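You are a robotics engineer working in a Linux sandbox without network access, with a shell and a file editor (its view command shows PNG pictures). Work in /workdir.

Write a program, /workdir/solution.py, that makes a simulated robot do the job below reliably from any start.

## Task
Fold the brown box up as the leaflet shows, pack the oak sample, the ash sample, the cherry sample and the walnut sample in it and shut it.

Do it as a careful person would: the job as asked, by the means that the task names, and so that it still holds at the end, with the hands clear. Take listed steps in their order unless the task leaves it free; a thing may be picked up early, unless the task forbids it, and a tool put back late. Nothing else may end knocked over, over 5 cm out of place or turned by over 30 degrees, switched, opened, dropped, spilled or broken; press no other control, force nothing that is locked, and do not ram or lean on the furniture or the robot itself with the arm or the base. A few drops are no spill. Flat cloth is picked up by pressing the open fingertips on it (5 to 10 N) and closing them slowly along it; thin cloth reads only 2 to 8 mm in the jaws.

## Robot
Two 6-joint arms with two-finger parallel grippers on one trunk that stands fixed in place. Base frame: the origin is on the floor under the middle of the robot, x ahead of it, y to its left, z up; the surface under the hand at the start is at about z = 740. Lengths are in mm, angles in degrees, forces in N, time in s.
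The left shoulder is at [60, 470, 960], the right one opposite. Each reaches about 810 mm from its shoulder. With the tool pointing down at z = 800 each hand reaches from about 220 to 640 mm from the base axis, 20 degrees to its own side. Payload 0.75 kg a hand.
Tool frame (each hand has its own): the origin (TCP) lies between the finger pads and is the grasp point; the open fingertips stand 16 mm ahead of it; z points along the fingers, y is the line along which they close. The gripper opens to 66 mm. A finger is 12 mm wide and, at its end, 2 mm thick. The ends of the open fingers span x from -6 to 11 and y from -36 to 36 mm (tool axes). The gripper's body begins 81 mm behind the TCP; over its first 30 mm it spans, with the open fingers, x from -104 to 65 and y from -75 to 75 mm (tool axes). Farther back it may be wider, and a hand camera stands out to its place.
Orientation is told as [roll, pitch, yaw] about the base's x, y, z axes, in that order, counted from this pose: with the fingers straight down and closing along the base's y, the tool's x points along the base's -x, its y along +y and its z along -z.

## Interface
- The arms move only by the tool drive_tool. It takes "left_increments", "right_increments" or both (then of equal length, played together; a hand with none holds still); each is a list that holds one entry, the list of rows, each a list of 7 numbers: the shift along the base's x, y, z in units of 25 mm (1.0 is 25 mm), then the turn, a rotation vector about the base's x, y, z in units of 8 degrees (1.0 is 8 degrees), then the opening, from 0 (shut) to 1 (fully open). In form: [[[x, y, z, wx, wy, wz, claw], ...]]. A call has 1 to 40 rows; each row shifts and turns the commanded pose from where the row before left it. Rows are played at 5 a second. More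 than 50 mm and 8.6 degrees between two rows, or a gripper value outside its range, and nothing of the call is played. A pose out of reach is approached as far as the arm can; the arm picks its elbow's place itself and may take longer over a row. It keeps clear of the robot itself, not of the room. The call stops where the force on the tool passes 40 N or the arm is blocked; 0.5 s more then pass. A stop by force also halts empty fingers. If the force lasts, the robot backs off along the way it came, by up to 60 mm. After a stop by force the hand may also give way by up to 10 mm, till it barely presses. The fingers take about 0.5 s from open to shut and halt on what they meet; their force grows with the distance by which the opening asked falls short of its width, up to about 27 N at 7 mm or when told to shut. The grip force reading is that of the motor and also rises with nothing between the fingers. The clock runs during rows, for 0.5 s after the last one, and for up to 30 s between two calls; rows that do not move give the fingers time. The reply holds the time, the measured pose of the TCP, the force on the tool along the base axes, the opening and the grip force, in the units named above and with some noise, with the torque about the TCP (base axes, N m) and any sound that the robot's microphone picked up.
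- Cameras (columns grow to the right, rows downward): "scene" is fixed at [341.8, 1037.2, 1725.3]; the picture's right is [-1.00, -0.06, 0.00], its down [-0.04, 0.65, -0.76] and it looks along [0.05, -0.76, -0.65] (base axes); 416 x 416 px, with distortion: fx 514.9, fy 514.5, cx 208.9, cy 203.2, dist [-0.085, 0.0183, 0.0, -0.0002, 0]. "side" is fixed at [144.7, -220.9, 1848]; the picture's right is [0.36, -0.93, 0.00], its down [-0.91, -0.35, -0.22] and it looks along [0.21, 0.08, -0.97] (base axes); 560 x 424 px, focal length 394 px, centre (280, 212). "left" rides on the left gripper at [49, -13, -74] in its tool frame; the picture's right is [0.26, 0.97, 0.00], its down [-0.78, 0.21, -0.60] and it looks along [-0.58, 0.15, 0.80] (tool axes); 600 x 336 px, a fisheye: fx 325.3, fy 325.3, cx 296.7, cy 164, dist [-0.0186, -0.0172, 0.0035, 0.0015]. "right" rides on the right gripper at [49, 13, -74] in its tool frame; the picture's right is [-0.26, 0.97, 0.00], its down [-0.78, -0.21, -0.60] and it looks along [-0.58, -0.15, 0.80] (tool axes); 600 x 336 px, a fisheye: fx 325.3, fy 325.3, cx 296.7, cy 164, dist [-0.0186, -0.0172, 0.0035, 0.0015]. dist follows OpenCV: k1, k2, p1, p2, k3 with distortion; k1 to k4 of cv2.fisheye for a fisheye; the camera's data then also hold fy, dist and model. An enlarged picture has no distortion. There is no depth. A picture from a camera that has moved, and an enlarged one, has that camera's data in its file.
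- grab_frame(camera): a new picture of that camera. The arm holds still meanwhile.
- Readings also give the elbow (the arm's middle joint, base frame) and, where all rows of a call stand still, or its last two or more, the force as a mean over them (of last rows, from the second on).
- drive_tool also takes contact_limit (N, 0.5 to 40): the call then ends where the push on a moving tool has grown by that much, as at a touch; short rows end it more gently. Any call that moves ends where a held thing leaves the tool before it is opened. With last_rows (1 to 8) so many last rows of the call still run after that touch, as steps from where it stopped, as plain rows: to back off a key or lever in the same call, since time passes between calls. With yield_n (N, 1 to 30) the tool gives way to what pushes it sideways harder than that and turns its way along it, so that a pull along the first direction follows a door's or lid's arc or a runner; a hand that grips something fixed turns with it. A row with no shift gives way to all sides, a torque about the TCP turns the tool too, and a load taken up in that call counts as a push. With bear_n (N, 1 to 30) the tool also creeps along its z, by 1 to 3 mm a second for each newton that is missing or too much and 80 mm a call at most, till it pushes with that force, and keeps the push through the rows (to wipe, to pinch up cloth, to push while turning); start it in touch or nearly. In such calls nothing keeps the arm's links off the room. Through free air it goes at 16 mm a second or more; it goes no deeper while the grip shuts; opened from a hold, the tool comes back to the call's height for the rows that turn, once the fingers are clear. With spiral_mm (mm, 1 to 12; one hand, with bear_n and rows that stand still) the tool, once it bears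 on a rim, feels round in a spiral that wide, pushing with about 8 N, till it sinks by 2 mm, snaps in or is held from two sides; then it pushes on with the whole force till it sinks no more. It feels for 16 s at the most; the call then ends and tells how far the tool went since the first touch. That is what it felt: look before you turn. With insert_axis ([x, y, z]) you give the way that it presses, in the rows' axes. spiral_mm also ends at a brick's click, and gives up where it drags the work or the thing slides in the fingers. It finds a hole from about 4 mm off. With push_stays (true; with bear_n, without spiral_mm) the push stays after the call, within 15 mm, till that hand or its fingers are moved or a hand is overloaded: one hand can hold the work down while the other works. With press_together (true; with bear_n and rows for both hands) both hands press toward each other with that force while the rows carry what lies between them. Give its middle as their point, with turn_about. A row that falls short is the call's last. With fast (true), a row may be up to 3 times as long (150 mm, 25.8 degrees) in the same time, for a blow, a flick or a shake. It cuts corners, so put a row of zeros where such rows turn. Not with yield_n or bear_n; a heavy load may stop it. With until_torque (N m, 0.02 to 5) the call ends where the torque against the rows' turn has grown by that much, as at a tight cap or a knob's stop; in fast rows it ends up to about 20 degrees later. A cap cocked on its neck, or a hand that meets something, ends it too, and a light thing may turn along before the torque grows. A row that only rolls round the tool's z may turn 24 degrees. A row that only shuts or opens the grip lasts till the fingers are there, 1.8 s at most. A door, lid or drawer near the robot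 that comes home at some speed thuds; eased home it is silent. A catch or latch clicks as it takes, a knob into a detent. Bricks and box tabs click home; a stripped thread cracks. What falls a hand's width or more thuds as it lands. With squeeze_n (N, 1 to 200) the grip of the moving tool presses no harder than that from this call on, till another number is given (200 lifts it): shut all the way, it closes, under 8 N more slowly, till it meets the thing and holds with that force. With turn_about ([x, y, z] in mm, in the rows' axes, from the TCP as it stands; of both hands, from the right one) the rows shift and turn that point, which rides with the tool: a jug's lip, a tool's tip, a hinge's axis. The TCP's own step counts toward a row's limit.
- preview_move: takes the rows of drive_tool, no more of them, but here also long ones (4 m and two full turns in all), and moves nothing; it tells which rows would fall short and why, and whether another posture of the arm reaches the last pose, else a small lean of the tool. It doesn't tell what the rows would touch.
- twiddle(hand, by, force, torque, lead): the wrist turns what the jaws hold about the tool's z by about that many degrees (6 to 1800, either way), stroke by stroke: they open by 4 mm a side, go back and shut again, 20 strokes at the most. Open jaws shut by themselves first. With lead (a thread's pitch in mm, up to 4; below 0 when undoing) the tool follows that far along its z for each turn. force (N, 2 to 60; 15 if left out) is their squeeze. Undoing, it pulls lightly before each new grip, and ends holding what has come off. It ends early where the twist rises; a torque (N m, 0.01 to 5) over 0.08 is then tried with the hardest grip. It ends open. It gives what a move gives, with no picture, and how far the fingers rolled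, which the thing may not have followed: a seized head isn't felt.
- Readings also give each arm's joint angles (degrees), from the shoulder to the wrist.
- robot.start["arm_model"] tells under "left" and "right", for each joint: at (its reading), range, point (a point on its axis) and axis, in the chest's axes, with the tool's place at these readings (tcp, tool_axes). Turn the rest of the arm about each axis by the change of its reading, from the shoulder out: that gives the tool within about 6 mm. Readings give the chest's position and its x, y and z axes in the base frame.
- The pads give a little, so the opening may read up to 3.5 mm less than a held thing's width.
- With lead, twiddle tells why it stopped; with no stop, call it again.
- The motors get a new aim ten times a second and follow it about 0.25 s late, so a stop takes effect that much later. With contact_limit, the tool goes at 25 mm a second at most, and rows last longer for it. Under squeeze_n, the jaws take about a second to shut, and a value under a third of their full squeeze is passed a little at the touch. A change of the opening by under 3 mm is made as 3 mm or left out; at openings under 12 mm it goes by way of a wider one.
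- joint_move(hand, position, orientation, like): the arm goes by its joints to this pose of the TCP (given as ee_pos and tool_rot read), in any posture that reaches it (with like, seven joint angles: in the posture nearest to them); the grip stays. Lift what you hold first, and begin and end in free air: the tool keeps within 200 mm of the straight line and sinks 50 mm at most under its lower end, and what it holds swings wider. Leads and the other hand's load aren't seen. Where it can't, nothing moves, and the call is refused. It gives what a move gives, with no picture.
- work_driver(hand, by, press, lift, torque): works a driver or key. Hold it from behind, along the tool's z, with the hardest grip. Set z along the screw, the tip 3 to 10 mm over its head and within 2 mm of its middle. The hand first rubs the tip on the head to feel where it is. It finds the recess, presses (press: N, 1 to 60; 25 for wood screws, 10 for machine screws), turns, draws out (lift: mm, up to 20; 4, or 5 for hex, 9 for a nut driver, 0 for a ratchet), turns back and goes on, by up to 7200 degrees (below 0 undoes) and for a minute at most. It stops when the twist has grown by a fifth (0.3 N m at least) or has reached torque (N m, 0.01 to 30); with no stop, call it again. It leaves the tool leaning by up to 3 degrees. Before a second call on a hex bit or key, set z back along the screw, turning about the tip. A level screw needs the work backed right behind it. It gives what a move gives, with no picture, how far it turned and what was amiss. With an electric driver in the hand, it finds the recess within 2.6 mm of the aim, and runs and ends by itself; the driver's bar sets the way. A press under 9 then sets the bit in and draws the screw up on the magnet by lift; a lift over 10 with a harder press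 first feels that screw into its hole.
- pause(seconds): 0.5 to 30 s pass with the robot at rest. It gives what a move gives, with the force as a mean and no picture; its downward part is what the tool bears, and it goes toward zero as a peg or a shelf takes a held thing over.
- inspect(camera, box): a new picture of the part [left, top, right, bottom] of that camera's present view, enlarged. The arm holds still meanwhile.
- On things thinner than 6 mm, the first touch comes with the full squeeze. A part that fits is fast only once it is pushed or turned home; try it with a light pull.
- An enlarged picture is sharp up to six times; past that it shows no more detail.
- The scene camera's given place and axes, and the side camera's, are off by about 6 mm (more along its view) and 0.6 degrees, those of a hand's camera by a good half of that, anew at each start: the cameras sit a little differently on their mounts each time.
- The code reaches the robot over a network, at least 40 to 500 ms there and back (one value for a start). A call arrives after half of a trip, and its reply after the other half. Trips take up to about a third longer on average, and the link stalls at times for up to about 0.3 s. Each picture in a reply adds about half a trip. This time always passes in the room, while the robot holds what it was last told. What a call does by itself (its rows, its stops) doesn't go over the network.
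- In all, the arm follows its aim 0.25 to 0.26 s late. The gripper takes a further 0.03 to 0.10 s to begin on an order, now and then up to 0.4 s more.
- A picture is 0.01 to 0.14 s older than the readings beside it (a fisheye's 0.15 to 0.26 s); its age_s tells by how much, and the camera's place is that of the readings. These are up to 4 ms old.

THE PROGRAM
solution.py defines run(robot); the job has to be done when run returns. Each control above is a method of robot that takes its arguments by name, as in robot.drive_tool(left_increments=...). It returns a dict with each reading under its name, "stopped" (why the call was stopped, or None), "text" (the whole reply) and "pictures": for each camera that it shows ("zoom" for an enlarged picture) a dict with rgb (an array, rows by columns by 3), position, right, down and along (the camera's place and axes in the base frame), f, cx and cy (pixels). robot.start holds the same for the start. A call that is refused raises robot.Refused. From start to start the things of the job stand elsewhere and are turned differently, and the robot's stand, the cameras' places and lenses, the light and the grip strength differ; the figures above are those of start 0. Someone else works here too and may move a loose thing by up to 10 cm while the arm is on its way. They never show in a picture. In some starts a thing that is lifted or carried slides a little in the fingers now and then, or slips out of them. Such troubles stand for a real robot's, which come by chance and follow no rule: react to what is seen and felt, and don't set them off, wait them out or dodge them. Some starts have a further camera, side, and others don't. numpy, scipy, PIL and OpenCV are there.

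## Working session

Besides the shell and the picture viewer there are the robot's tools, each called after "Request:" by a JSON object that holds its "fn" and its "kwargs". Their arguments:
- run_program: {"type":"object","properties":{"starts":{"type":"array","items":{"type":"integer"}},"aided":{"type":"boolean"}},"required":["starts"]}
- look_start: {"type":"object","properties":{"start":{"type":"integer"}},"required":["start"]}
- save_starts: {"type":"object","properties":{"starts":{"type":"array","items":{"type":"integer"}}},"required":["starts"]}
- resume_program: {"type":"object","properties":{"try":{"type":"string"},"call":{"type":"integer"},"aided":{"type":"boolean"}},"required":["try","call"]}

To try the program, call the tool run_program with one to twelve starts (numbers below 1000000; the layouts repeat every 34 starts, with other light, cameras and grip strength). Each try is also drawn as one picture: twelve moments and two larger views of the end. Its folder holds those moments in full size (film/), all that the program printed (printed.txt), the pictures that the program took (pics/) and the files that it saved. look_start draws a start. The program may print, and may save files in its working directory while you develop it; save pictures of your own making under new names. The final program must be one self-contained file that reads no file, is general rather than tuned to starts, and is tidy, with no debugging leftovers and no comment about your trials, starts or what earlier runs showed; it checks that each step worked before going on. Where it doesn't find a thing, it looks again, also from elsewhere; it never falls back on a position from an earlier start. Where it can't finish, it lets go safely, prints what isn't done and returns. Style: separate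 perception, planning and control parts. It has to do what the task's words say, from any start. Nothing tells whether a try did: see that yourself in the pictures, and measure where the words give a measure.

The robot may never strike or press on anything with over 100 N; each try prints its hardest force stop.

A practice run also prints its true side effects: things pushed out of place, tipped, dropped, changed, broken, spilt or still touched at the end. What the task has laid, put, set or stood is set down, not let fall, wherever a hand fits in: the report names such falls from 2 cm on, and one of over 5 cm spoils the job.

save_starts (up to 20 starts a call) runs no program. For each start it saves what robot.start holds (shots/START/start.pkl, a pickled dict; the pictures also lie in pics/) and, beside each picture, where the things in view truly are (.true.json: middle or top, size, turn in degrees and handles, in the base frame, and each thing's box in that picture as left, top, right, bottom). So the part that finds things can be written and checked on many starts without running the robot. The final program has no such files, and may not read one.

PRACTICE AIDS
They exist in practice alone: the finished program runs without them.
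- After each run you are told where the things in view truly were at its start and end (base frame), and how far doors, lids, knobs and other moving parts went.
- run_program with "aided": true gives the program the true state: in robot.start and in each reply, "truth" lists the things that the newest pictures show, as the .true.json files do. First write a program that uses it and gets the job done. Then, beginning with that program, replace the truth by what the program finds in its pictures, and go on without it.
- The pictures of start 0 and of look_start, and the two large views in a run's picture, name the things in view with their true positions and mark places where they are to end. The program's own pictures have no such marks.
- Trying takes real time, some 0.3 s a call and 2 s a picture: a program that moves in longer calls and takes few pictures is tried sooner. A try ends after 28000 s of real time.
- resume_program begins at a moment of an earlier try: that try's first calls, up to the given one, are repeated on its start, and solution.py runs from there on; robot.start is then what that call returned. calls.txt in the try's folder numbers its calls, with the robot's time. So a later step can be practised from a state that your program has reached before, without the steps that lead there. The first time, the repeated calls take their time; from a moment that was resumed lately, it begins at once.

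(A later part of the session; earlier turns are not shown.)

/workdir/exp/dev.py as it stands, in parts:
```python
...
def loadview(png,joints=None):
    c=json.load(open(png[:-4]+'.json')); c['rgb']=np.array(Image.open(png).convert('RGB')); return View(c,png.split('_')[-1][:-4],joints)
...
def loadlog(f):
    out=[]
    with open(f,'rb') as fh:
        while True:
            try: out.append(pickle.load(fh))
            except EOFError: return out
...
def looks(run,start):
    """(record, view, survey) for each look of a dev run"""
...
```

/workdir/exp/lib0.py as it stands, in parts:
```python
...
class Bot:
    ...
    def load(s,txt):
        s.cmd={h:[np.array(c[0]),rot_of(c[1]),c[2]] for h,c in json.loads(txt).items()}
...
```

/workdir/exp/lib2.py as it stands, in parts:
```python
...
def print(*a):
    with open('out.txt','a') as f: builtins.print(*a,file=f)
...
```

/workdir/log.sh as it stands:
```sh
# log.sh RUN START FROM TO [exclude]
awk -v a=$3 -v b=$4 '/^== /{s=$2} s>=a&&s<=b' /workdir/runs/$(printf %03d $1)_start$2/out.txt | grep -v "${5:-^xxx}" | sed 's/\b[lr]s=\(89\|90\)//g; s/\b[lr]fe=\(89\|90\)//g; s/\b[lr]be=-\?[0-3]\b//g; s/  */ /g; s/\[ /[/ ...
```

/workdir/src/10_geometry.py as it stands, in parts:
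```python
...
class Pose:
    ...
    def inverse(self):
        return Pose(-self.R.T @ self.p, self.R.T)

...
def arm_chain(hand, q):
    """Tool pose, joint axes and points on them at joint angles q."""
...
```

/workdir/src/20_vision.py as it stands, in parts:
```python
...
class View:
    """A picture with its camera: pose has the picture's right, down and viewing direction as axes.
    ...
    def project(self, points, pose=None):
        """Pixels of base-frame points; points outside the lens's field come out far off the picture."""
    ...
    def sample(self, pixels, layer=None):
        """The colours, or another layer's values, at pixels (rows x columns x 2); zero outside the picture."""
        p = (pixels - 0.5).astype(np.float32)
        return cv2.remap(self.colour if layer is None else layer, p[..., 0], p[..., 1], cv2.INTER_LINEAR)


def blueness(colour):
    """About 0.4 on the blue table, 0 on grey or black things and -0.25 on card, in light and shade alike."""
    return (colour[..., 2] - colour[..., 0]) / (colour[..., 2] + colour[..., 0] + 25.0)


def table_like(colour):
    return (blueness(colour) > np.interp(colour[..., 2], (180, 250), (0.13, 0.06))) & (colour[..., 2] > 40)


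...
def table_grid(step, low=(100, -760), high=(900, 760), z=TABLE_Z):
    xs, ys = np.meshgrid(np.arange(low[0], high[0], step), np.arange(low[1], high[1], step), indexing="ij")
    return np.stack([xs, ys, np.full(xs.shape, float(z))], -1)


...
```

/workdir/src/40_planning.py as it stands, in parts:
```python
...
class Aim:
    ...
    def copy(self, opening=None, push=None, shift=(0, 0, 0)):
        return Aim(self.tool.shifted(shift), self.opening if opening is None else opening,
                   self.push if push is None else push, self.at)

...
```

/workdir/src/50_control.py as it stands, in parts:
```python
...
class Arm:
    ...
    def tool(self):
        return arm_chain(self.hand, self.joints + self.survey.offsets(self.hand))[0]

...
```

View /tmp/m.png

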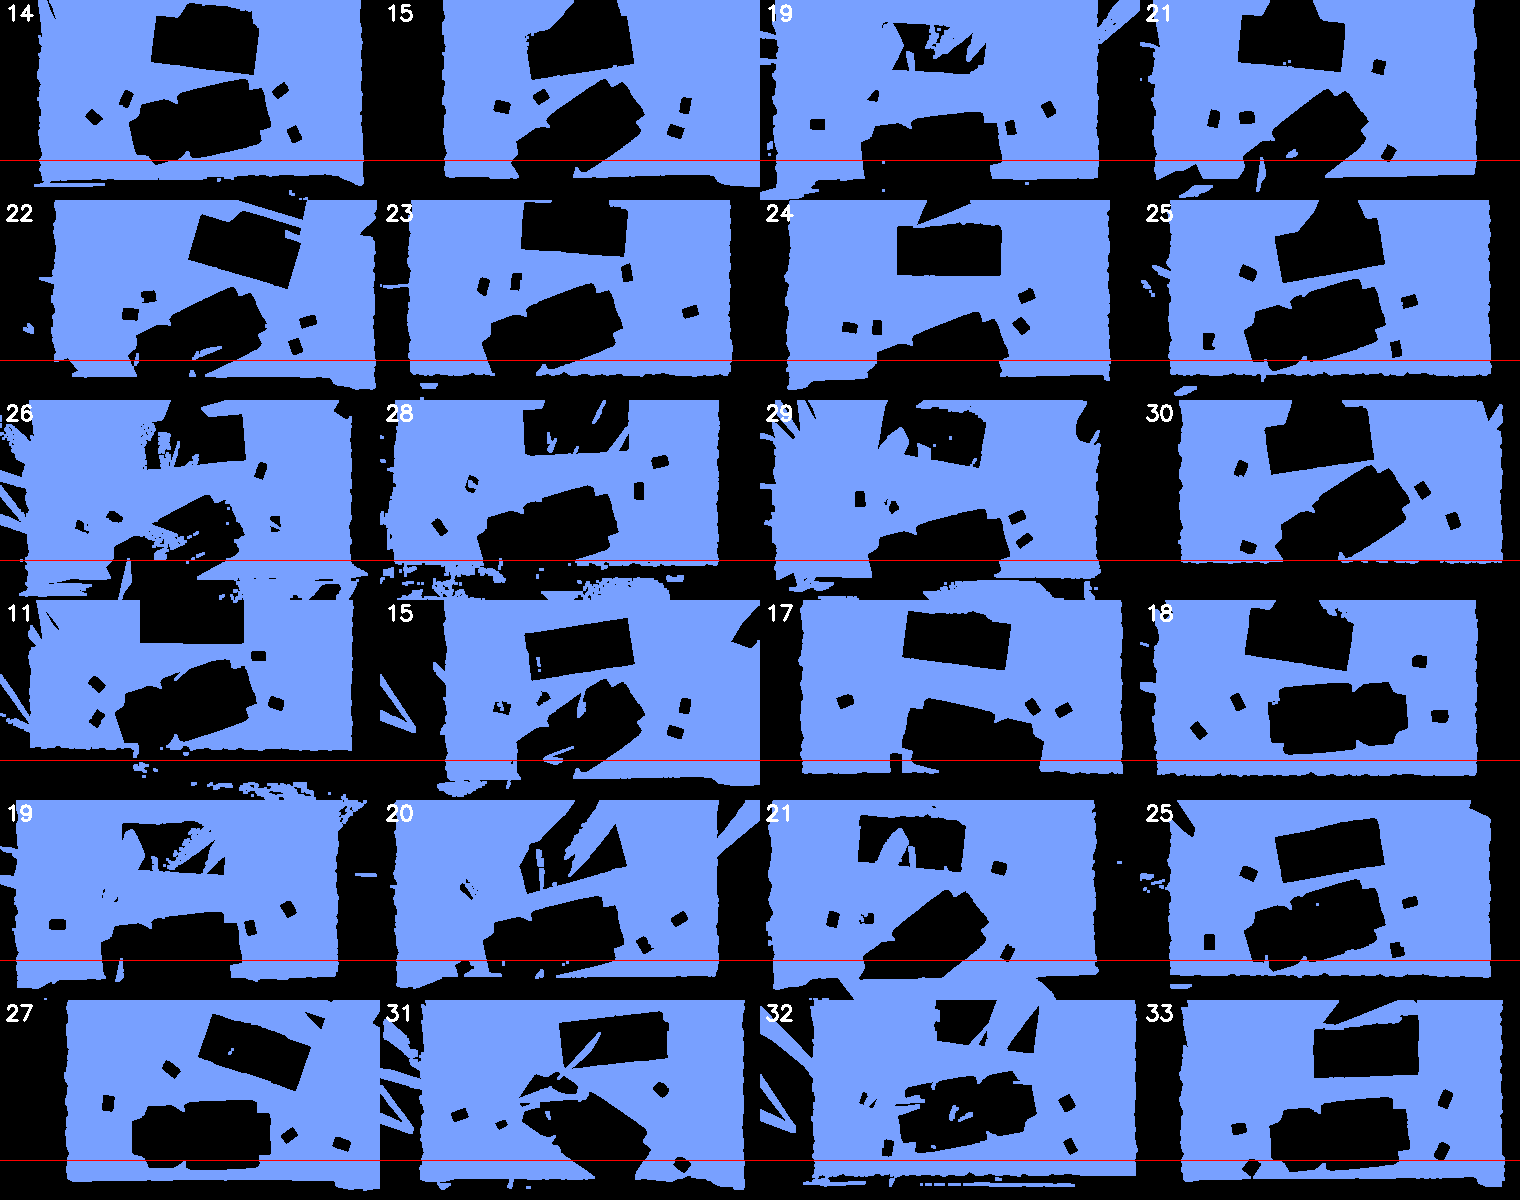

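```bash
cd /workdir && cat exp/dev.py | sed -n 1,45p; python3 - <<'E'
import sys; sys.path.insert(0,'exp')
from dev import *
import pickle
out=[]
for s in range(34):
    st=pickle.load(open(f'shots/{s}/start.pkl','rb'))
    g=table_grid(4); bare=np.zeros(g.shape[:2],bool)
    for n in ('scene','side'):
        if n in st['pictures']:
            v=View(st['pictures'][n],n); bare|=table_like(v.sample(v.project(g)))
    b=cv2.morphologyEx(np.uint8(bare),cv2.MORPH_OPEN,np.ones((5,5)))>0
    near=100+4*np.argmax(b[:,60:320],axis=0)
    out.append(f"{s}:{int(np.percentile(near,20))}{'' if 'side' in st['pictures'] else '*'}")
print(' '.join(out))
E
```

```text
import sys,glob,json,pickle,os
for _f in sorted(glob.glob('/workdir/src/*.py')): exec(compile(open(_f).read(),_f,'exec'))
from PIL import Image
np.set_printoptions(precision=1, suppress=True, linewidth=200)
def loadview(png,joints=None):
    c=json.load(open(png[:-4]+'.json')); c['rgb']=np.array(Image.open(png).convert('RGB')); return View(c,png.split('_')[-1][:-4],joints)
def truth(s):
    th={}
    for f in glob.glob(f'/workdir/shots/{s}/pics/*.true.json'):
        for t in json.load(open(f))['things']: th.setdefault(t['name'],t)
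    return th
def truebox(th):
    if isinstance(th,list): th={t['name']:t for t in th}
    b=th['brown box']; A=[[0,0]];Bp=[b['centre'][:2]]
    ref={'lid':(0,228.2),'lid flap':(0,335.1),'inner wall':(0,-173),'front wall':(0,-116.7),'back wall':(0,116.7),'right side':(111.7,0),'left side':(-111.7,0),'right front ear':(111.6,-117.4),'left front ear':(-111.6,-117.4),'right back ear':(111.6,116.2),'left back ear':(-111.6,116.2),'right lid wing':(101.5,231.5),'left lid wing':(-101.5,231.5)}
    for n,p in ref.items():
        t=th.get('brown box '+n)
        if t and t['centre'][2]<743: A.append(p);Bp.append(t['centre'][:2])
    if len(A)<4: return on_table(*b['centre'][:2],b['yaw'])
    A=np.array(A,float);Bp=np.array(Bp); a=A-A.mean(0);c=Bp-Bp.mean(0)
    y=np.degrees(np.arctan2((a[:,0]*c[:,1]-a[:,1]*c[:,0]).sum(),(a*c).sum()))
    return on_table(*(Bp.mean(0)-turn(Z,y)[:2,:2]@A.mean(0)),y)
def loadlog(f):
    out=[]
    with open(f,'rb') as fh:
        while True:
            try: out.append(pickle.load(fh))
            except EOFError: return out
def rundir(n): return glob.glob(f'/workdir/runs/{int(n):03d}_*')[0]
def looks(run,start):
    """(record, view, survey) for each look of a dev run"""
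    d=f'/workdir/runs/{int(run):03d}_start{start}'; out=[]
    P=[(f,np.array(json.load(open(f))['position'])) for f in sorted(glob.glob(d+'/pics/*.json')) if '.true' not in f and '/000_' not in f]
    i=0
    for l in loadlog(d+'/looks.pkl'):
        while i<len(P) and not (P[i][0].endswith(l['name']+'.json') and np.linalg.norm(P[i][1]-l['position'])<0.3): i+=1
        if i==len(P): break
        s=Survey(); s.state,s.spread,s.angles=l['state'],l['spread'],l['angles']; l['png']=P[i][0][:-5]+'.png'
        out.append((l,loadview(l['png'],l['joints']),s)); i+=1
    return out
0:200 1:192 2:215 3:100 4:200 5:200 6:208 7:252 8:248 9:192 10:244 11:300 12:100 13:188 14:176 15:176 16:196 17:200 18:180 19:196 20:184 21:184 22:173 23:100 24:188 25:188 26:176 27:192 28:228 29:184 30:248 31:172 32:200 33:160
```

```bash
cd /workdir && cat > exp/col2.py <<'E'
import sys; sys.path.insert(0,'exp')
from dev import *
import matplotlib
E
python3 -c "import matplotlib" 2>&1 | tail -1; cat > exp/col2.py <<'E'
import sys; sys.path.insert(0,'exp')
from dev import *
ims=[]
for run,st,idx in ((58,11348,(5,6)),(59,26433,(5,6)),(59,4440,(5,6)),(59,1731,(5,6)),(59,1154,(5,6)),(58,34028,(5,6))):
    L=looks(run,st)
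    best=max(L[2:16],key=lambda t:(t[1].name in('left','right'))*((t[1].card<0)&(blueness(t[1].colour)<0.25)).sum())
    v=best[1]; im=v.rgb.copy(); im2=v.rgb.copy(); b=blueness(v.colour)
    im2[(v.card<0)&(b<0.2)]=(255,0,0); im2[(v.card<0)&(b>=0.2)&(b<0.28)]=(255,255,0)
    ims.append(cv2.resize(np.hstack([im,im2]),None,fx=0.6,fy=0.6,interpolation=cv2.INTER_AREA))
cv2.imwrite('/tmp/m.png',np.vstack([np.hstack(ims[i:i+2]) for i in range(0,6,2)])[...,::-1])
E
timeout 500 python3 exp/col2.py
```

```text
ModuleNotFoundError: No module named 'matplotlib'
```

View /tmp/m.png

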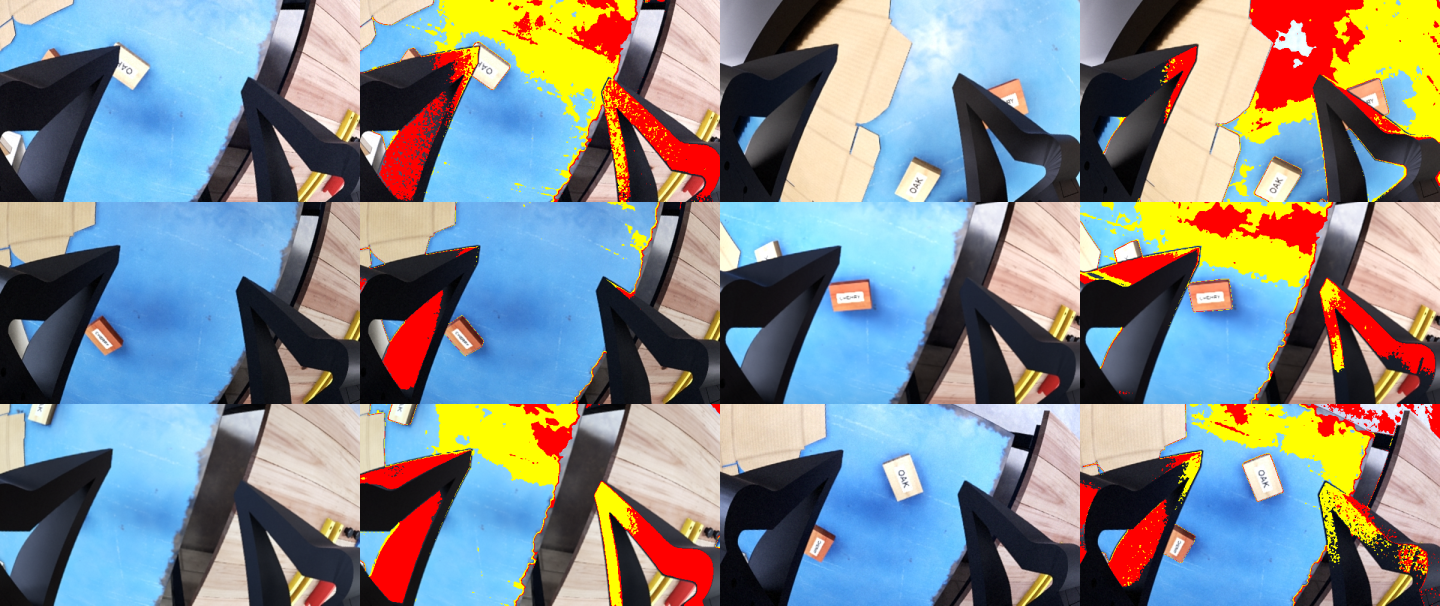

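```bash
cd /workdir && cat > exp/col3.py <<'E'
import sys; sys.path.insert(0,'exp')
from dev import *
# joint histogram (B, blueness): finger pixels vs table pixels
Hf=np.zeros((26,12)); Ht=np.zeros((26,12)); Hs=np.zeros((26,12))
for run in (58,59):
  for d in sorted(glob.glob(f'runs/{run:03d}_*')):
    fs=[f for f in sorted(glob.glob(d+'/pics/*.png'))]
    for f in fs[:20]:
        im=cv2.GaussianBlur(np.array(Image.open(f).convert('RGB')).astype(np.float32),(0,0),0.7); b=blueness(im)
        def add(H,m): H+=np.histogram2d(im[...,2][m],b[m],bins=(26,12),range=((0,260),(0.0,0.6)))[0]
        sure=cv2.morphologyEx(np.uint8(b>0.34),cv2.MORPH_OPEN,np.ones((3,3)))
        if f.endswith('left.png'):
            m=np.zeros(b.shape,np.uint8); cv2.fillPoly(m,[np.array([(10,150),(185,85),(150,180),(90,300),(40,300),(60,200)])],1); cv2.fillPoly(m,[np.array([(410,135),(590,265),(570,280),(425,165)])],1)
            add(Hf,(m>0)&(im[...,2]<170))
            m=np.zeros(b.shape,np.uint8); m[:, 215:385]=1; m[:70]=1
            add(Ht,(m>0)&(cv2.erode(np.uint8(b>0.08),np.ones((5,5)))>0))
        elif not f.endswith('right.png'):
            v=loadview(f); g=table_grid(3,(330,-600),(560,600)); c=v.sample(v.project(g)); bb=blueness(c); m=cv2.erode(np.uint8(bb>0.08),np.ones((5,5)))>0
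            Hs+=np.histogram2d(c[...,2][m],bb[m],bins=(26,12),range=((0,260),(0.0,0.6)))[0]
print('B   '+' '.join(f'{x:4.2f}' for x in np.arange(0.1,0.45,0.05)))
for i in range(3,26): print(f'{i*10:3d}',' | '.join(' '.join(f'{x/H.sum()*1e4:4.0f}' for x in H[i,2:9]) for H in (Hf,Ht,Hs)))
E
timeout 500 python3 exp/col3.py
```

```text
B   0.10 0.15 0.20 0.25 0.30 0.35 0.40
 30  426  281  122   84   31   13    2 |    1    1    1    2    1    1    2 |   30    6    4    4    4    4    3
 40  222  147   55   32   18    5    2 |    1    1    0    0    1    1    1 |   27    6    3    4    4    4    4
 50  116   87   23   11    7    4    2 |    1    1    0    0    1    1    1 |   36    5    3    4    4    5    4
 60   77   43    7    4    3    2    2 |    6    1    0    1    1    1    0 |   32    3    3    3    4    5    5
 70   53   26    2    2    2    2    2 |    7    1    0    1    0    0    0 |   25    3    2    3    4    6    5
 80   35   22    1    1    1    2    1 |    8    2    0    0    0    0    1 |   16    2    2    3    5    7    8
 90   22   16    1    1    1    2    1 |    8    1    0    0    0    1    1 |   15    1    2    3    7    9   13
100   18    8    0    0    1    2    1 |    5    1    0    0    0    1    2 |   12    1    2    4   10   13   23
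110   14    5    1    0    1    2    1 |    3    1    1    0    1    1    3 |    5    1    1    6   13   20   37
120    6    2    1    1    1    2    1 |    3    1    1    1    1    2    6 |    1    1    3   14   17   47   70
130    4    0    0    1    1    2    1 |    6    2    1    1    2    3   10 |    1    1    6   15   16   42   87
140    2    0    0    1    1    2    1 |    3    3    1    1    2    5   17 |    0    1    3    9   22   31   84
150    1    0    0    1    1    2    1 |    4    3    1    2    7   12   30 |    0    1    2   11   36   35   85
160    1    0    0    1    2    2    1 |    6    1    4   16   24   30   57 |    1    1    4   28   38   34  147
170    0    0    0    0    0    0    0 |    7    6   11   13   46   80  102 |    1    1    4   26   37   52  168
180    0    0    0    0    0    0    0 |   11    7   12   28  106  117  162 |    0    1    7   43   66  124  179
190    0    0    0    0    0    0    0 |    6    6   16   46   63  181  248 |    0    4   24   38   74  153  171
200    0    0    0    0    0    0    0 |    5    4   17   44  129  319  380 |    1   10   21   68  204  184  185
210    0    0    0    0    0    0    0 |    5    8   35   80  150  392  350 |    1    5   30  134  247  221  155
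220    0    0    0    0    0    0    0 |    4   15   52   99  248  381  308 |    0    9   61  144  300  220   70
230    0    0    0    0    0    0    0 |    5   17   64  128  257  275  264 |    0    9   43  220  276  158   76
240    0    0    0    0    0    0    0 |   10   32   59  166  198  232  194 |    0    9  138  194  175  114   41
250    0    0    0    0    0    0    0 |   42  101  210  306  414  352  134 |   57   66   97  198  149  125   18
```

```bash
cd /workdir && cat > exp/slides.py <<'E'
import sys; sys.path.insert(0,'exp')
from dev import *
for run in sys.argv[1:]:
  for d in sorted(glob.glob(f'runs/{int(run):03d}_*')):
    out=[]; cur={}
    for arms,r,state in loadlog(d+'/log.pkl'):
        for k,h in enumerate(('left','right')):
            w=r[h+'_gripper_width']; tool=arm_chain(h,arms[h]['joints']+state[12*k:12*k+6])[0]
            T=[t for t in r.get('truth',[]) if t['name'].endswith('sample') and np.linalg.norm(np.array(t['centre'])-tool.p)<30]
            if 40<w<49 and r[h+'_gripper_force']>10 and T: cur.setdefault(h,[]).append((tool.inverse()@np.array(T[0]['centre'],float),T[0].get('tilt') or 0))
            elif h in cur and not 40<w<49:
                c=cur.pop(h); P=np.array([p for p,_ in c]); out.append(f"{np.abs(P-P[0]).max():.0f}/{max(t for _,t in c):.0f}")
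    print(d.split('start')[1].ljust(7),' '.join(out))
E
timeout 500 python3 exp/slides.py 58 59; cat exp/dry2.py | head -70
```

```text
1075    8/0 12/1 8/2 4/1 13/3 3/1 12/0
11348   1/1 5/1 6/1 2/0 4/3 3/1
116     1/0 9/0 9/1 5/0 8/0 9/1
170029  2/1 1/1 3/2 2/0 3/1 3/1 4/1
1722    2/1 2/1 3/0 2/0 3/0 3/0
2641    1/1 1/1 2/1 3/1 2/1 3/1
34028   1/1 2/1 5/1 2/1 4/1
3424    1/0 1/0 2/1 4/4 1/1 2/1 2/1
355     3/1 9/0 8/3 4/1 5/1 13/0
680030  5/0 2/1 2/1 3/1 2/1
6859    2/0 2/0 3/0 2/1 4/4 3/1
699     1/0 3/1 1/1 1/0 2/1
102053  1/1 1/1 1/1 1/1 1/1
10565   2/0 2/1 0/0 4/3 4/2 4/1 2/1
1154    2/0 2/1 3/1 1/1 3/1 2/2
1731    1/0 1/1 2/1 2/1 2/1
2447    1/0 4/1 4/1 2/0 3/1
26433   2/1 9/0 8/1 5/1 6/1 12/2
306021  10/1 13/1 10/0 5/1 14/0 3/0 13/0
3071    8/0 2/1 9/2 5/1
357     4/0 3/0 1/1 8/1 5/1 13/1
4440    1/0
6827    1/1 6/3 0/0 8/1 11/2 7/1 11/0
732     6/0 1/1 4/1 2/1
"""kinematic dry run of the whole job: dry2.py layouts steps"""
import sys,signal
exec(open('/workdir/exp/dev.py').read())
from scipy.spatial import cKDTree
signal.alarm(550)
src=open('/workdir/exp/dry.py').read(); exec(src[src.index('def _box'):src.index('M={}')])
M={}
def _m(k,v): M[k]=min(M.get(k,1e9),float(v))
LIM=dict(pitch=18,range=5,elbow=16,body=8,hull=15,leaf=-10,gap=35); LIM['-step']=-14
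def _tag():
    f=sys._getframe(2); names=[]
    while f:
        n=f.f_code.co_name
        if n not in ('move','travel','play','<listcomp>','shift','look_at') and 'self' in f.f_locals: names.append(n)
        f=f.f_back
    return '<'.join(names[:2])
def _play(self,ways,rest=1,**o):
    if not ways: return
    count=max(len(a) for a in ways.values())+rest; tag=_tag(); self.clicks=2
    for i in range(count):
        for arm,aims in ways.items():
            before=arm.order.copy(); arm.rows([aims[min(i,len(aims)-1)]]); arm.joints=arm.goal
            arm.width=44.5 if tag=='grip<take' and arm.opening==0 else max(arm.opening,55*(o.get('squeeze_n')==10 or 'nip' in tag))
            h=arm.hand[0]
            for q in (arm.goal,arm.order):
                _m(h+'pitch',q[4]); _m(h+'range',np.minimum(q-JOINT_RANGE[:,0],JOINT_RANGE[:,1]-q).min()); _m(h+'elbow',q[2]-11.3)
                P=arm_chain(arm.hand,q)[0]@BODY; low=P[P[:,2]<890]
                if len(low): _m(h+'body',low[:,0].min()-177)
                if q is arm.goal:
                    _m(h+'hull',P[:,2].min()-TABLE_Z); P=P[np.abs(P[:,1])<300]
                    if len(P): _m(h+'leaf',590-(P[:,0]-0.45*(P[:,2]-740)).max())
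            _m(h+'-step',-np.abs(arm.order-before).max())
        if (i%3==0 or i==count-1) and np.linalg.norm(np.subtract(*[a.tool.p for a in self.arms.values()]))<400:
            A,B=(np.vstack(cloud(a.hand,a.goal,a.width)) for a in self.arms.values())
            _m('gap',cKDTree(A).query(B,distance_upper_bound=150)[0].min())
    CLOCK[0]+=count*.2+.9
    bad={k:round(v) for k,v in M.items() if v<LIM[k if k=='gap' else k[1:]]}
    if bad: print('   ',tag,bad)
    M.clear()
Rig.play=_play; Rig.settle=lambda *a,**k:None; Arm.anchor=lambda *s:None
class Fake:
    Refused=KeyError
    def pause(s,**k): return s.start
def rng(a): return [i for p in a.split(',') for i in range(int(p.split('-')[0]),int(p.split('-')[-1])+1)]
_absorb=Survey.absorb
def _see_sample(self,name):
    guess=self.samples[name]; arm=self.arm_at(guess.p)
    self.rig.travel({arm:sample_view(arm.hand,guess)}); return arm
Scout.see_sample=_see_sample
Survey.missing=lambda s,v:0; Survey.crease_angle=Survey.ear_angle=lambda s,*a:100
Survey.fitting=lambda s,v,sh:[sh[0]] if sh is FRONT_SHAPES else [dict(back=35,lid=0) if 'BENT' not in os.environ or job.scout.samples else dict(back=52,lid=54)] if s.angles.get('lid',0)<1 else [sh[-1]]
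for s in rng(sys.argv[1]):
    r=Fake(); r.start=pickle.load(open(f'/workdir/shots/{s}/start.pkl','rb')); CLOCK=[0]
    job=Job(r); rig=job.rig; J={h:a.joints for h,a in rig.arms.items()}; V={n:View(p,n,J.get(n)) for n,p in r.start['pictures'].items()}
    Rig.look=lambda self,c: V[c]
    n=[0]
    def _a(self,v,*a):
        n[0]+=1; return _absorb(self,v) if n[0]<=4 else True
    Survey.absorb=_a
    steps=job.steps(); scout=job.scout; print('layout',s)
    try:
        for i in rng(sys.argv[2]):
            before=dict(scout.samples); steps[i][1]()
            if len(sys.argv)>3 and i in rng(sys.argv[3]): print('  recover after',i); rig.let_go(); rig.survey.state[36:]+=(-60,50,10); job.recover(); scout.overview()
            if i==0: scout.fixed&=(np.abs(Chart.GROUND[...,1])>640)|(Chart.GROUND[...,0]<230)|((Chart.GROUND[...,0]>600)&(np.abs(Chart.GROUND[...,1])<260))
            if i==1: print('   moved',[(n,before[n].p[:2].round(),p.p[:2].round()) for n,p in scout.samples.items() if p is not before[n]])
    except Trouble as e: print('   TROUBLE',i,e)
    print('   time',round(CLOCK[0]))
```

```bash
cd /workdir && ./log.sh 58 6859 21 21 'missing\|see \|settle' | grep "tuck_flap" | head -16 | sed 's/ rs=.. / /; s/ ls=.. / /; s/ [lr]lw=[0-9]*//g; s/ \(fw\|wt\|iw\)=[0-9]*//g' | cut -c1-120; echo; for s in 357 1731 2447 3071 6827 10565 26433 102053 306021; do ./log.sh 59 $s 21 21 'missing\|see \|settle' | grep "^[0-9]* tuck_flap" | awk '{ if ($0 ~ /w5[0-4]/) print }' | sed 's/.*e\[/e[/; s/ F\[.*\] w5.//; s/ [lr]s=..//g; s/ [lr]lw=[0-9]*//g; s/ \(fw\|wt\|iw\|[lr][bf]e\|bw\)=[0-9]*//g; s/B(.*//' | sed -n 2,6p | tr '\n' '|'; echo; done
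```

```text
1073 tuck_flap<shut R[0 -162 165] e[0 1 1] F[-2 -1 -0] w51 l=66 bw=90 lf=46 lbe=90 rbe=90 B(2,-0,-1) 
1076 tuck_flap<shut R[-2 -94 128] e[-2 -2 1] F[-2 -1 2] w51 l=66 lf=46 bw=90 lbe=90 rbe=90 B(2,-0,-1) 
1079 tuck_flap<shut R[3 -96 105] e[3 -1 -1] F[5 4 -0] w51 lf=46 l=68 bw=90 lbe=90 rbe=90 B(2,-0,-1) 
1081 withdraw<tuck_flap L[1 90 91] e[1 1 -1] F[5 -4 -2] w66 lf=46 bw=90 l=68 rbe=90 lbe=90 B(2,-0,-1) 
1085 tuck_flap<shut L[0 96 8] e[0 1 2] F[-2 5 2] w66 bw=90 lf=46 lbe=90 rbe=90 l=68 B(2,-0,0) 
1088 tuck_flap<shut L[-0 96 1] e[-0 1 1] F[-3 6 24] w65 bw=90 lf=46 lbe=90 rbe=90 l=68 B(2,-1,0) 
1090 tuck_flap<shut R[1 -81 80] e[1 1 -2] F[1 -3 3] w52 bw=86 lf=63 rbe=89 lbe=89 l=82 B(2,-2,-1) 
1092 tuck_flap<shut R[0 -80 77] e[0 -4 -0] F[-4 -9 1] w52 bw=87 lf=62 rbe=89 lbe=89 l=83 B(1,-1,0) 
1093 tuck_flap<shut R[0 -80 66] e[0 -1 1] F[-1 -5 2] w51 bw=87 lf=49 rbe=89 lbe=89 l=88 B(1,1,0) 
1095 tuck_flap<shut R[-4 -77 63] e[-4 5 4] F[-3 -7 3] w51 bw=87 lf=36 rbe=89 lbe=89 l=89 B(1,1,0) 
1102 tuck_flap<shut R[-1 -93 55] e[-1 -3 2] F[-6 -7 8] w50 bw=88 lf=9 rbe=90 lbe=90 l=90 B(3,1,0) 
1105 tuck_flap<shut R[1 -92 125] e[1 -2 2] F[-0 -0 -2] w51 bw=85 lf=26 rbe=89 lbe=89 l=70 B(3,-1,0) 
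1108 tuck_flap<shut L[1 130 121] e[1 -0 1] F[2 -2 -2] w66 lf=27 l=70 bw=84 rbe=89 B(3,-1,0) 

e[2 2 1] l=68 lf=52 |e[1 1 -0] lf=52 l=68 |e[-0 5 1] lf=100 l=74 |e[-2 2 2] lf=106 l=74 |e[-2 6 3] lf=111 l=78 |
e[1 0 2] l=67 lf=52 |e[1 -1 -2] lf=57 l=68 |e[-2 3 -0] lf=95 l=75 |e[-2 1 0] lf=104 l=76 |e[-3 5 2] lf=110 l=79 |
e[1 1 0] l=66 lf=53 |e[2 -0 -2] lf=58 l=68 |e[-1 5 0] lf=97 l=75 |e[-2 0 0] lf=100 l=76 |e[-2 4 1] lf=106 l=79 |
e[0 -0 1] l=67 lf=53 |e[2 -1 -0] lf=54 l=68 |e[-1 4 1] lf=92 l=75 |e[-3 1 0] lf=100 l=76 |e[-3 5 2] lf=106 l=79 |
e[1 0 2] l=66 lf=54 |e[0 -1 -1] lf=58 l=68 |e[-4 4 -1] lf=91 l=76 |e[-3 2 0] lf=99 l=76 |e[-3 5 3] lf=103 l=79 |
e[-1 -2 -1] l=68 lf=53 |e[2 -2 -0] lf=53 l=68 |e[-1 4 -0] lf=91 l=75 |e[-2 2 1] lf=99 l=75 |e[-2 5 3] lf=106 l=78 |
e[0 1 2] l=66 lf=52 |e[2 0 -1] lf=57 l=68 |e[-1 2 -2] lf=93 l=76 |e[-1 0 2] lf=100 l=76 |e[-2 5 4] lf=109 l=79 |
e[2 1 1] l=68 lf=53 |e[-0 -1 -2] lf=55 l=68 |e[-2 5 0] lf=96 l=75 |e[-3 1 -0] lf=100 l=76 |e[-3 4 1] lf=106 l=79 |
e[1 -0 1] l=68 lf=53 |e[1 1 0] lf=53 l=69 |e[-3 3 0] lf=92 l=76 |e[-2 2 -0] lf=102 l=77 |e[-2 5 1] lf=109 l=80 |
```

```bash
cd /workdir && wc -l src/*.py && cat src/00_head.py src/10_geometry.py
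```

```text
   14 src/00_head.py
  187 src/10_geometry.py
  291 src/20_vision.py
   91 src/30_samples.py
  399 src/40_planning.py
  196 src/50_control.py
  644 src/60_job.py
 1822 total
"""Fold a roll-end mailer box from its flat blank, pack four wood samples in it and shut it.

Lengths are in mm, angles in degrees. The parts are: geometry, perception, planning, control and the job.
"""
import math
import re
from contextlib import suppress
from functools import partial

import cv2
import numpy as np
from scipy.optimize import least_squares, linear_sum_assignment
from scipy.spatial.transform import Rotation


# ======================================================================================
# Geometry
# ======================================================================================

TABLE_Z = 740.0
X, Y, Z = np.eye(3)


def vec(*values):
    return np.array(values, float)


def unit(v):
    v = np.asarray(v, float)
    return v / np.linalg.norm(v)


def turn(axis, degrees):
    """Rotation matrix about an axis."""
    x, y, z = unit(axis)
    k = np.array([[0, -z, y], [z, 0, -x], [-y, x, 0]])
    a = math.radians(degrees)
    return np.eye(3) + math.sin(a) * k + (1 - math.cos(a)) * k @ k


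def turn_by(rotvec):
    return Rotation.from_rotvec(rotvec, degrees=True).as_matrix()


def turn_between(start, end):
    """Rotation vector that takes one orientation to another."""
    return Rotation.from_matrix(end @ start.T).as_rotvec(degrees=True)


def wrap(degrees):
    return (degrees + 180.0) % 360.0 - 180.0


class Pose:
    """A rigid placement: position p and axes R."""

    def __init__(self, p=(0, 0, 0), R=np.eye(3)):
        self.p = np.array(p, float)
        self.R = np.array(R, float)

    def __matmul__(self, other):
        if isinstance(other, Pose):
            return Pose(self.p + self.R @ other.p, self.R @ other.R)
        return np.asarray(other, float) @ self.R.T + self.p

    def inverse(self):
        return Pose(-self.R.T @ self.p, self.R.T)

    def shifted(self, by):
        return Pose(self.p + by, self.R)

    @property
    def yaw(self):
        return math.degrees(math.atan2(-self.R[0, 1], self.R[1, 1]))


def nudged(pose, by):
    """The pose shifted by the first three numbers and turned about its own origin by the last three."""
    return Pose(pose.p + by[:3], turn_by(by[3:]) @ pose.R)


def on_table(x, y, yaw):
    return Pose((x, y, TABLE_Z), turn(Z, yaw))


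def box_frame(x, y, yaw):
    """Under the middle of the box's floor: y toward the lid, z up, x away from the robot.

    With the lid on the right the frame is a mirrored one, so that one plan serves both ways round.
    """
    R = turn(Z, yaw)
    return Pose((x, y, TABLE_Z), R * vec(math.copysign(1, R[0, 0]), 1, 1))


CARD = 3.0
FLOOR_X, FLOOR_Y, WALL, LID = 86.5, 91.6, 50.0, 173.0
TAG = {1: "+", -1: "-"}
SAMPLE = vec(66, 46, 20)
SAMPLE_CORNERS = SAMPLE * np.array([(x, y, z) for z in (0, 1) for x, y in ((.5, .5), (-.5, .5), (-.5, -.5), (.5, -.5))])


def _whole(half):
    return half + [(-x, y) for x, y in reversed(half)]


def _panels():
    """name: (parent, point on the crease, crease's axis, outline on the flat blank)"""
    panels = {
        "floor": (None, (0, 0), X, _whole([(86.5, -91.6), (86.5, 91.6)])),
        "front": ("floor", (0, -91.6), -X, _whole([(88.5, -142.0), (88.5, -97.0), (86.5, -91.6)])),
        "top": ("front", (0, -141.6), -X, _whole([(84.3, -148.5), (84.8, -141.6)])),
        "inner": ("top", (0, -148.5), -X, _whole([(29, -196.6), (33, -199.6), (62, -199.6), (66, -196.6),
                                                   (80.5, -196.6), (84.2, -148.5)])),
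        "back": ("floor", (0, 91.6), X, _whole([(86.8, 91.6), (86.8, 141.6)])),
        "lid": ("back", (0, 141.6), X, _whole([(83, 141.6), (83, 314.6)])),
        "flap": ("lid", (0, 314.6), X, _whole([(77.5, 314.6), (65.4, 356.2)])),
    }
    for s, tag in TAG.items():
        def flip(points):
            return [(s * x, y) for x, y in points][::s]
        panels["side" + tag] = ("floor", (s * 86.5, 0), -s * Y,
                                flip([(86.5, -88.2), (137, -88.2), (137, 88.2), (86.5, 88.2)]))
        panels["front ear" + tag] = ("side" + tag, (s * 112, -88.2), -X,
                                     flip([(90.3, -148), (124.5, -148), (135.1, -128.5), (135.1, -88.2), (90.3, -88.2)]))
        panels["back ear" + tag] = ("side" + tag, (s * 112, 88.2), X,
                                    flip([(90.2, 88.2), (135, 88.2), (135, 125), (125, 145), (90.2, 145)]))
        panels["wing" + tag] = ("lid", (s * 82, 228), -s * Y,
                                flip([(82, 147.5), (90.8, 149.7), (97.5, 154), (107.5, 164.5), (116.4, 178),
                                      (124.2, 193.6), (124.2, 291.2), (82, 308.6)]))
    return panels


PANELS = _panels()

# What the front and the lid may look like when they are let go.
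FRONT_SHAPES = [dict(front=89.5, top=89.5, inner=89.5)] + [dict(front=angle, top=60, inner=50) for angle in range(15, 80, 5)]
LID_SHAPES = [dict(back=back, lid=gape - back, flap=np.interp(gape, (155, 165), (56, 88)))
              for gape in range(0, 181, 4) for back in [np.interp(gape, (0, 52, 106, 150), (0, 52, 52, 88))]]


def panel_poses(angles):
    """For each panel, the pose that takes its place on the flat blank to its place at these crease angles."""
    poses = {}
    for name, (parent, point, axis, _) in PANELS.items():
        if parent is None:
            poses[name] = Pose()
            continue
        R = turn(axis, angles.get(name, 0.0))
        crease = vec(*point, CARD / 2)
        poses[name] = poses[parent] @ Pose(crease - R @ crease, R)
    return poses


# The arms: waist, shoulder, elbow, forearm roll, wrist pitch, wrist roll.
SHOULDER = {"left": vec(60, 470, 960), "right": vec(60, -470, 960)}
SENSE = {"left": -1.0, "right": 1.0}
UPPER_ARM, FOREARM, HAND = vec(60, 0, 300), 300.0, 200.0
JOINT_RANGE = np.array([[-175, 175], [-104, 70], [2, 178], [-175, 175], [-105, 126], [-175, 175]], float)
WRIST_TO_TOOL = np.array([[0, 0, 1], [0, 1, 0], [-1, 0, 0.0]])
TOOL_DOWN = np.diag([-1.0, 1.0, -1.0])
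OPENING, TIP = 66.0, 16.5


def arm_chain(hand, q):
    """Tool pose, joint axes and points on them at joint angles q."""
    s = SENSE[hand]
    waist = turn(Z, s * q[0])
    elbow = SHOULDER[hand] + waist @ turn(Y, q[1]) @ UPPER_ARM
    forearm = waist @ turn(Y, q[1] + q[2] - 90)
    wrist = elbow + forearm[:, 0] * FOREARM
    rolled = forearm @ turn(X, s * q[3])
    R = rolled @ turn(Y, q[4]) @ turn(X, s * q[5]) @ WRIST_TO_TOOL
    axes = np.array([s * Z, waist[:, 1], waist[:, 1], s * forearm[:, 0], rolled[:, 1], s * R[:, 2]])
    points = np.array([SHOULDER[hand], SHOULDER[hand], elbow, wrist, wrist, wrist])
    return Pose(wrist + R[:, 2] * HAND, R), axes, points


def arm_joints(hand, tool):
    """Joint angles (elbow up, wrist bent down) for a tool pose, or None if it is out of reach."""
    s = SENSE[hand]
    w = tool.p - HAND * tool.R[:, 2] - SHOULDER[hand]
    upper, d = np.linalg.norm(UPPER_ARM), np.linalg.norm(w)
    if not 60 < d < upper + FOREARM - 0.5:
        return None
    azimuth, rise = math.degrees(math.atan2(w[1], w[0])), math.asin(w[2] / d)
    a = math.acos((upper ** 2 + d * d - FOREARM ** 2) / (2 * upper * d))
    b = math.acos((FOREARM ** 2 + d * d - upper ** 2) / (2 * FOREARM * d))
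    shoulder = 90 - math.degrees(rise + a + math.atan2(UPPER_ARM[0], UPPER_ARM[2]))
    pitch = math.degrees(b - rise)
    m = (turn(Z, azimuth) @ turn(Y, pitch)).T @ tool.R @ WRIST_TO_TOOL.T
    bend = math.degrees(math.acos(min(1.0, max(-1.0, m[0, 0]))))
    roll, spin = math.degrees(math.atan2(m[1, 0], -m[2, 0])), math.degrees(math.atan2(m[0, 1], m[0, 2]))
    return vec(s * azimuth, shoulder, pitch + 90 - shoulder, s * roll, bend, s * spin)


def tool_axes(along, closing):
    """Tool orientation with the fingers along one direction, closing as nearly as can be along another."""
    z = unit(along)
    y = unit(closing - z * np.dot(closing, z))
    return np.column_stack([np.cross(y, z), y, z])
```

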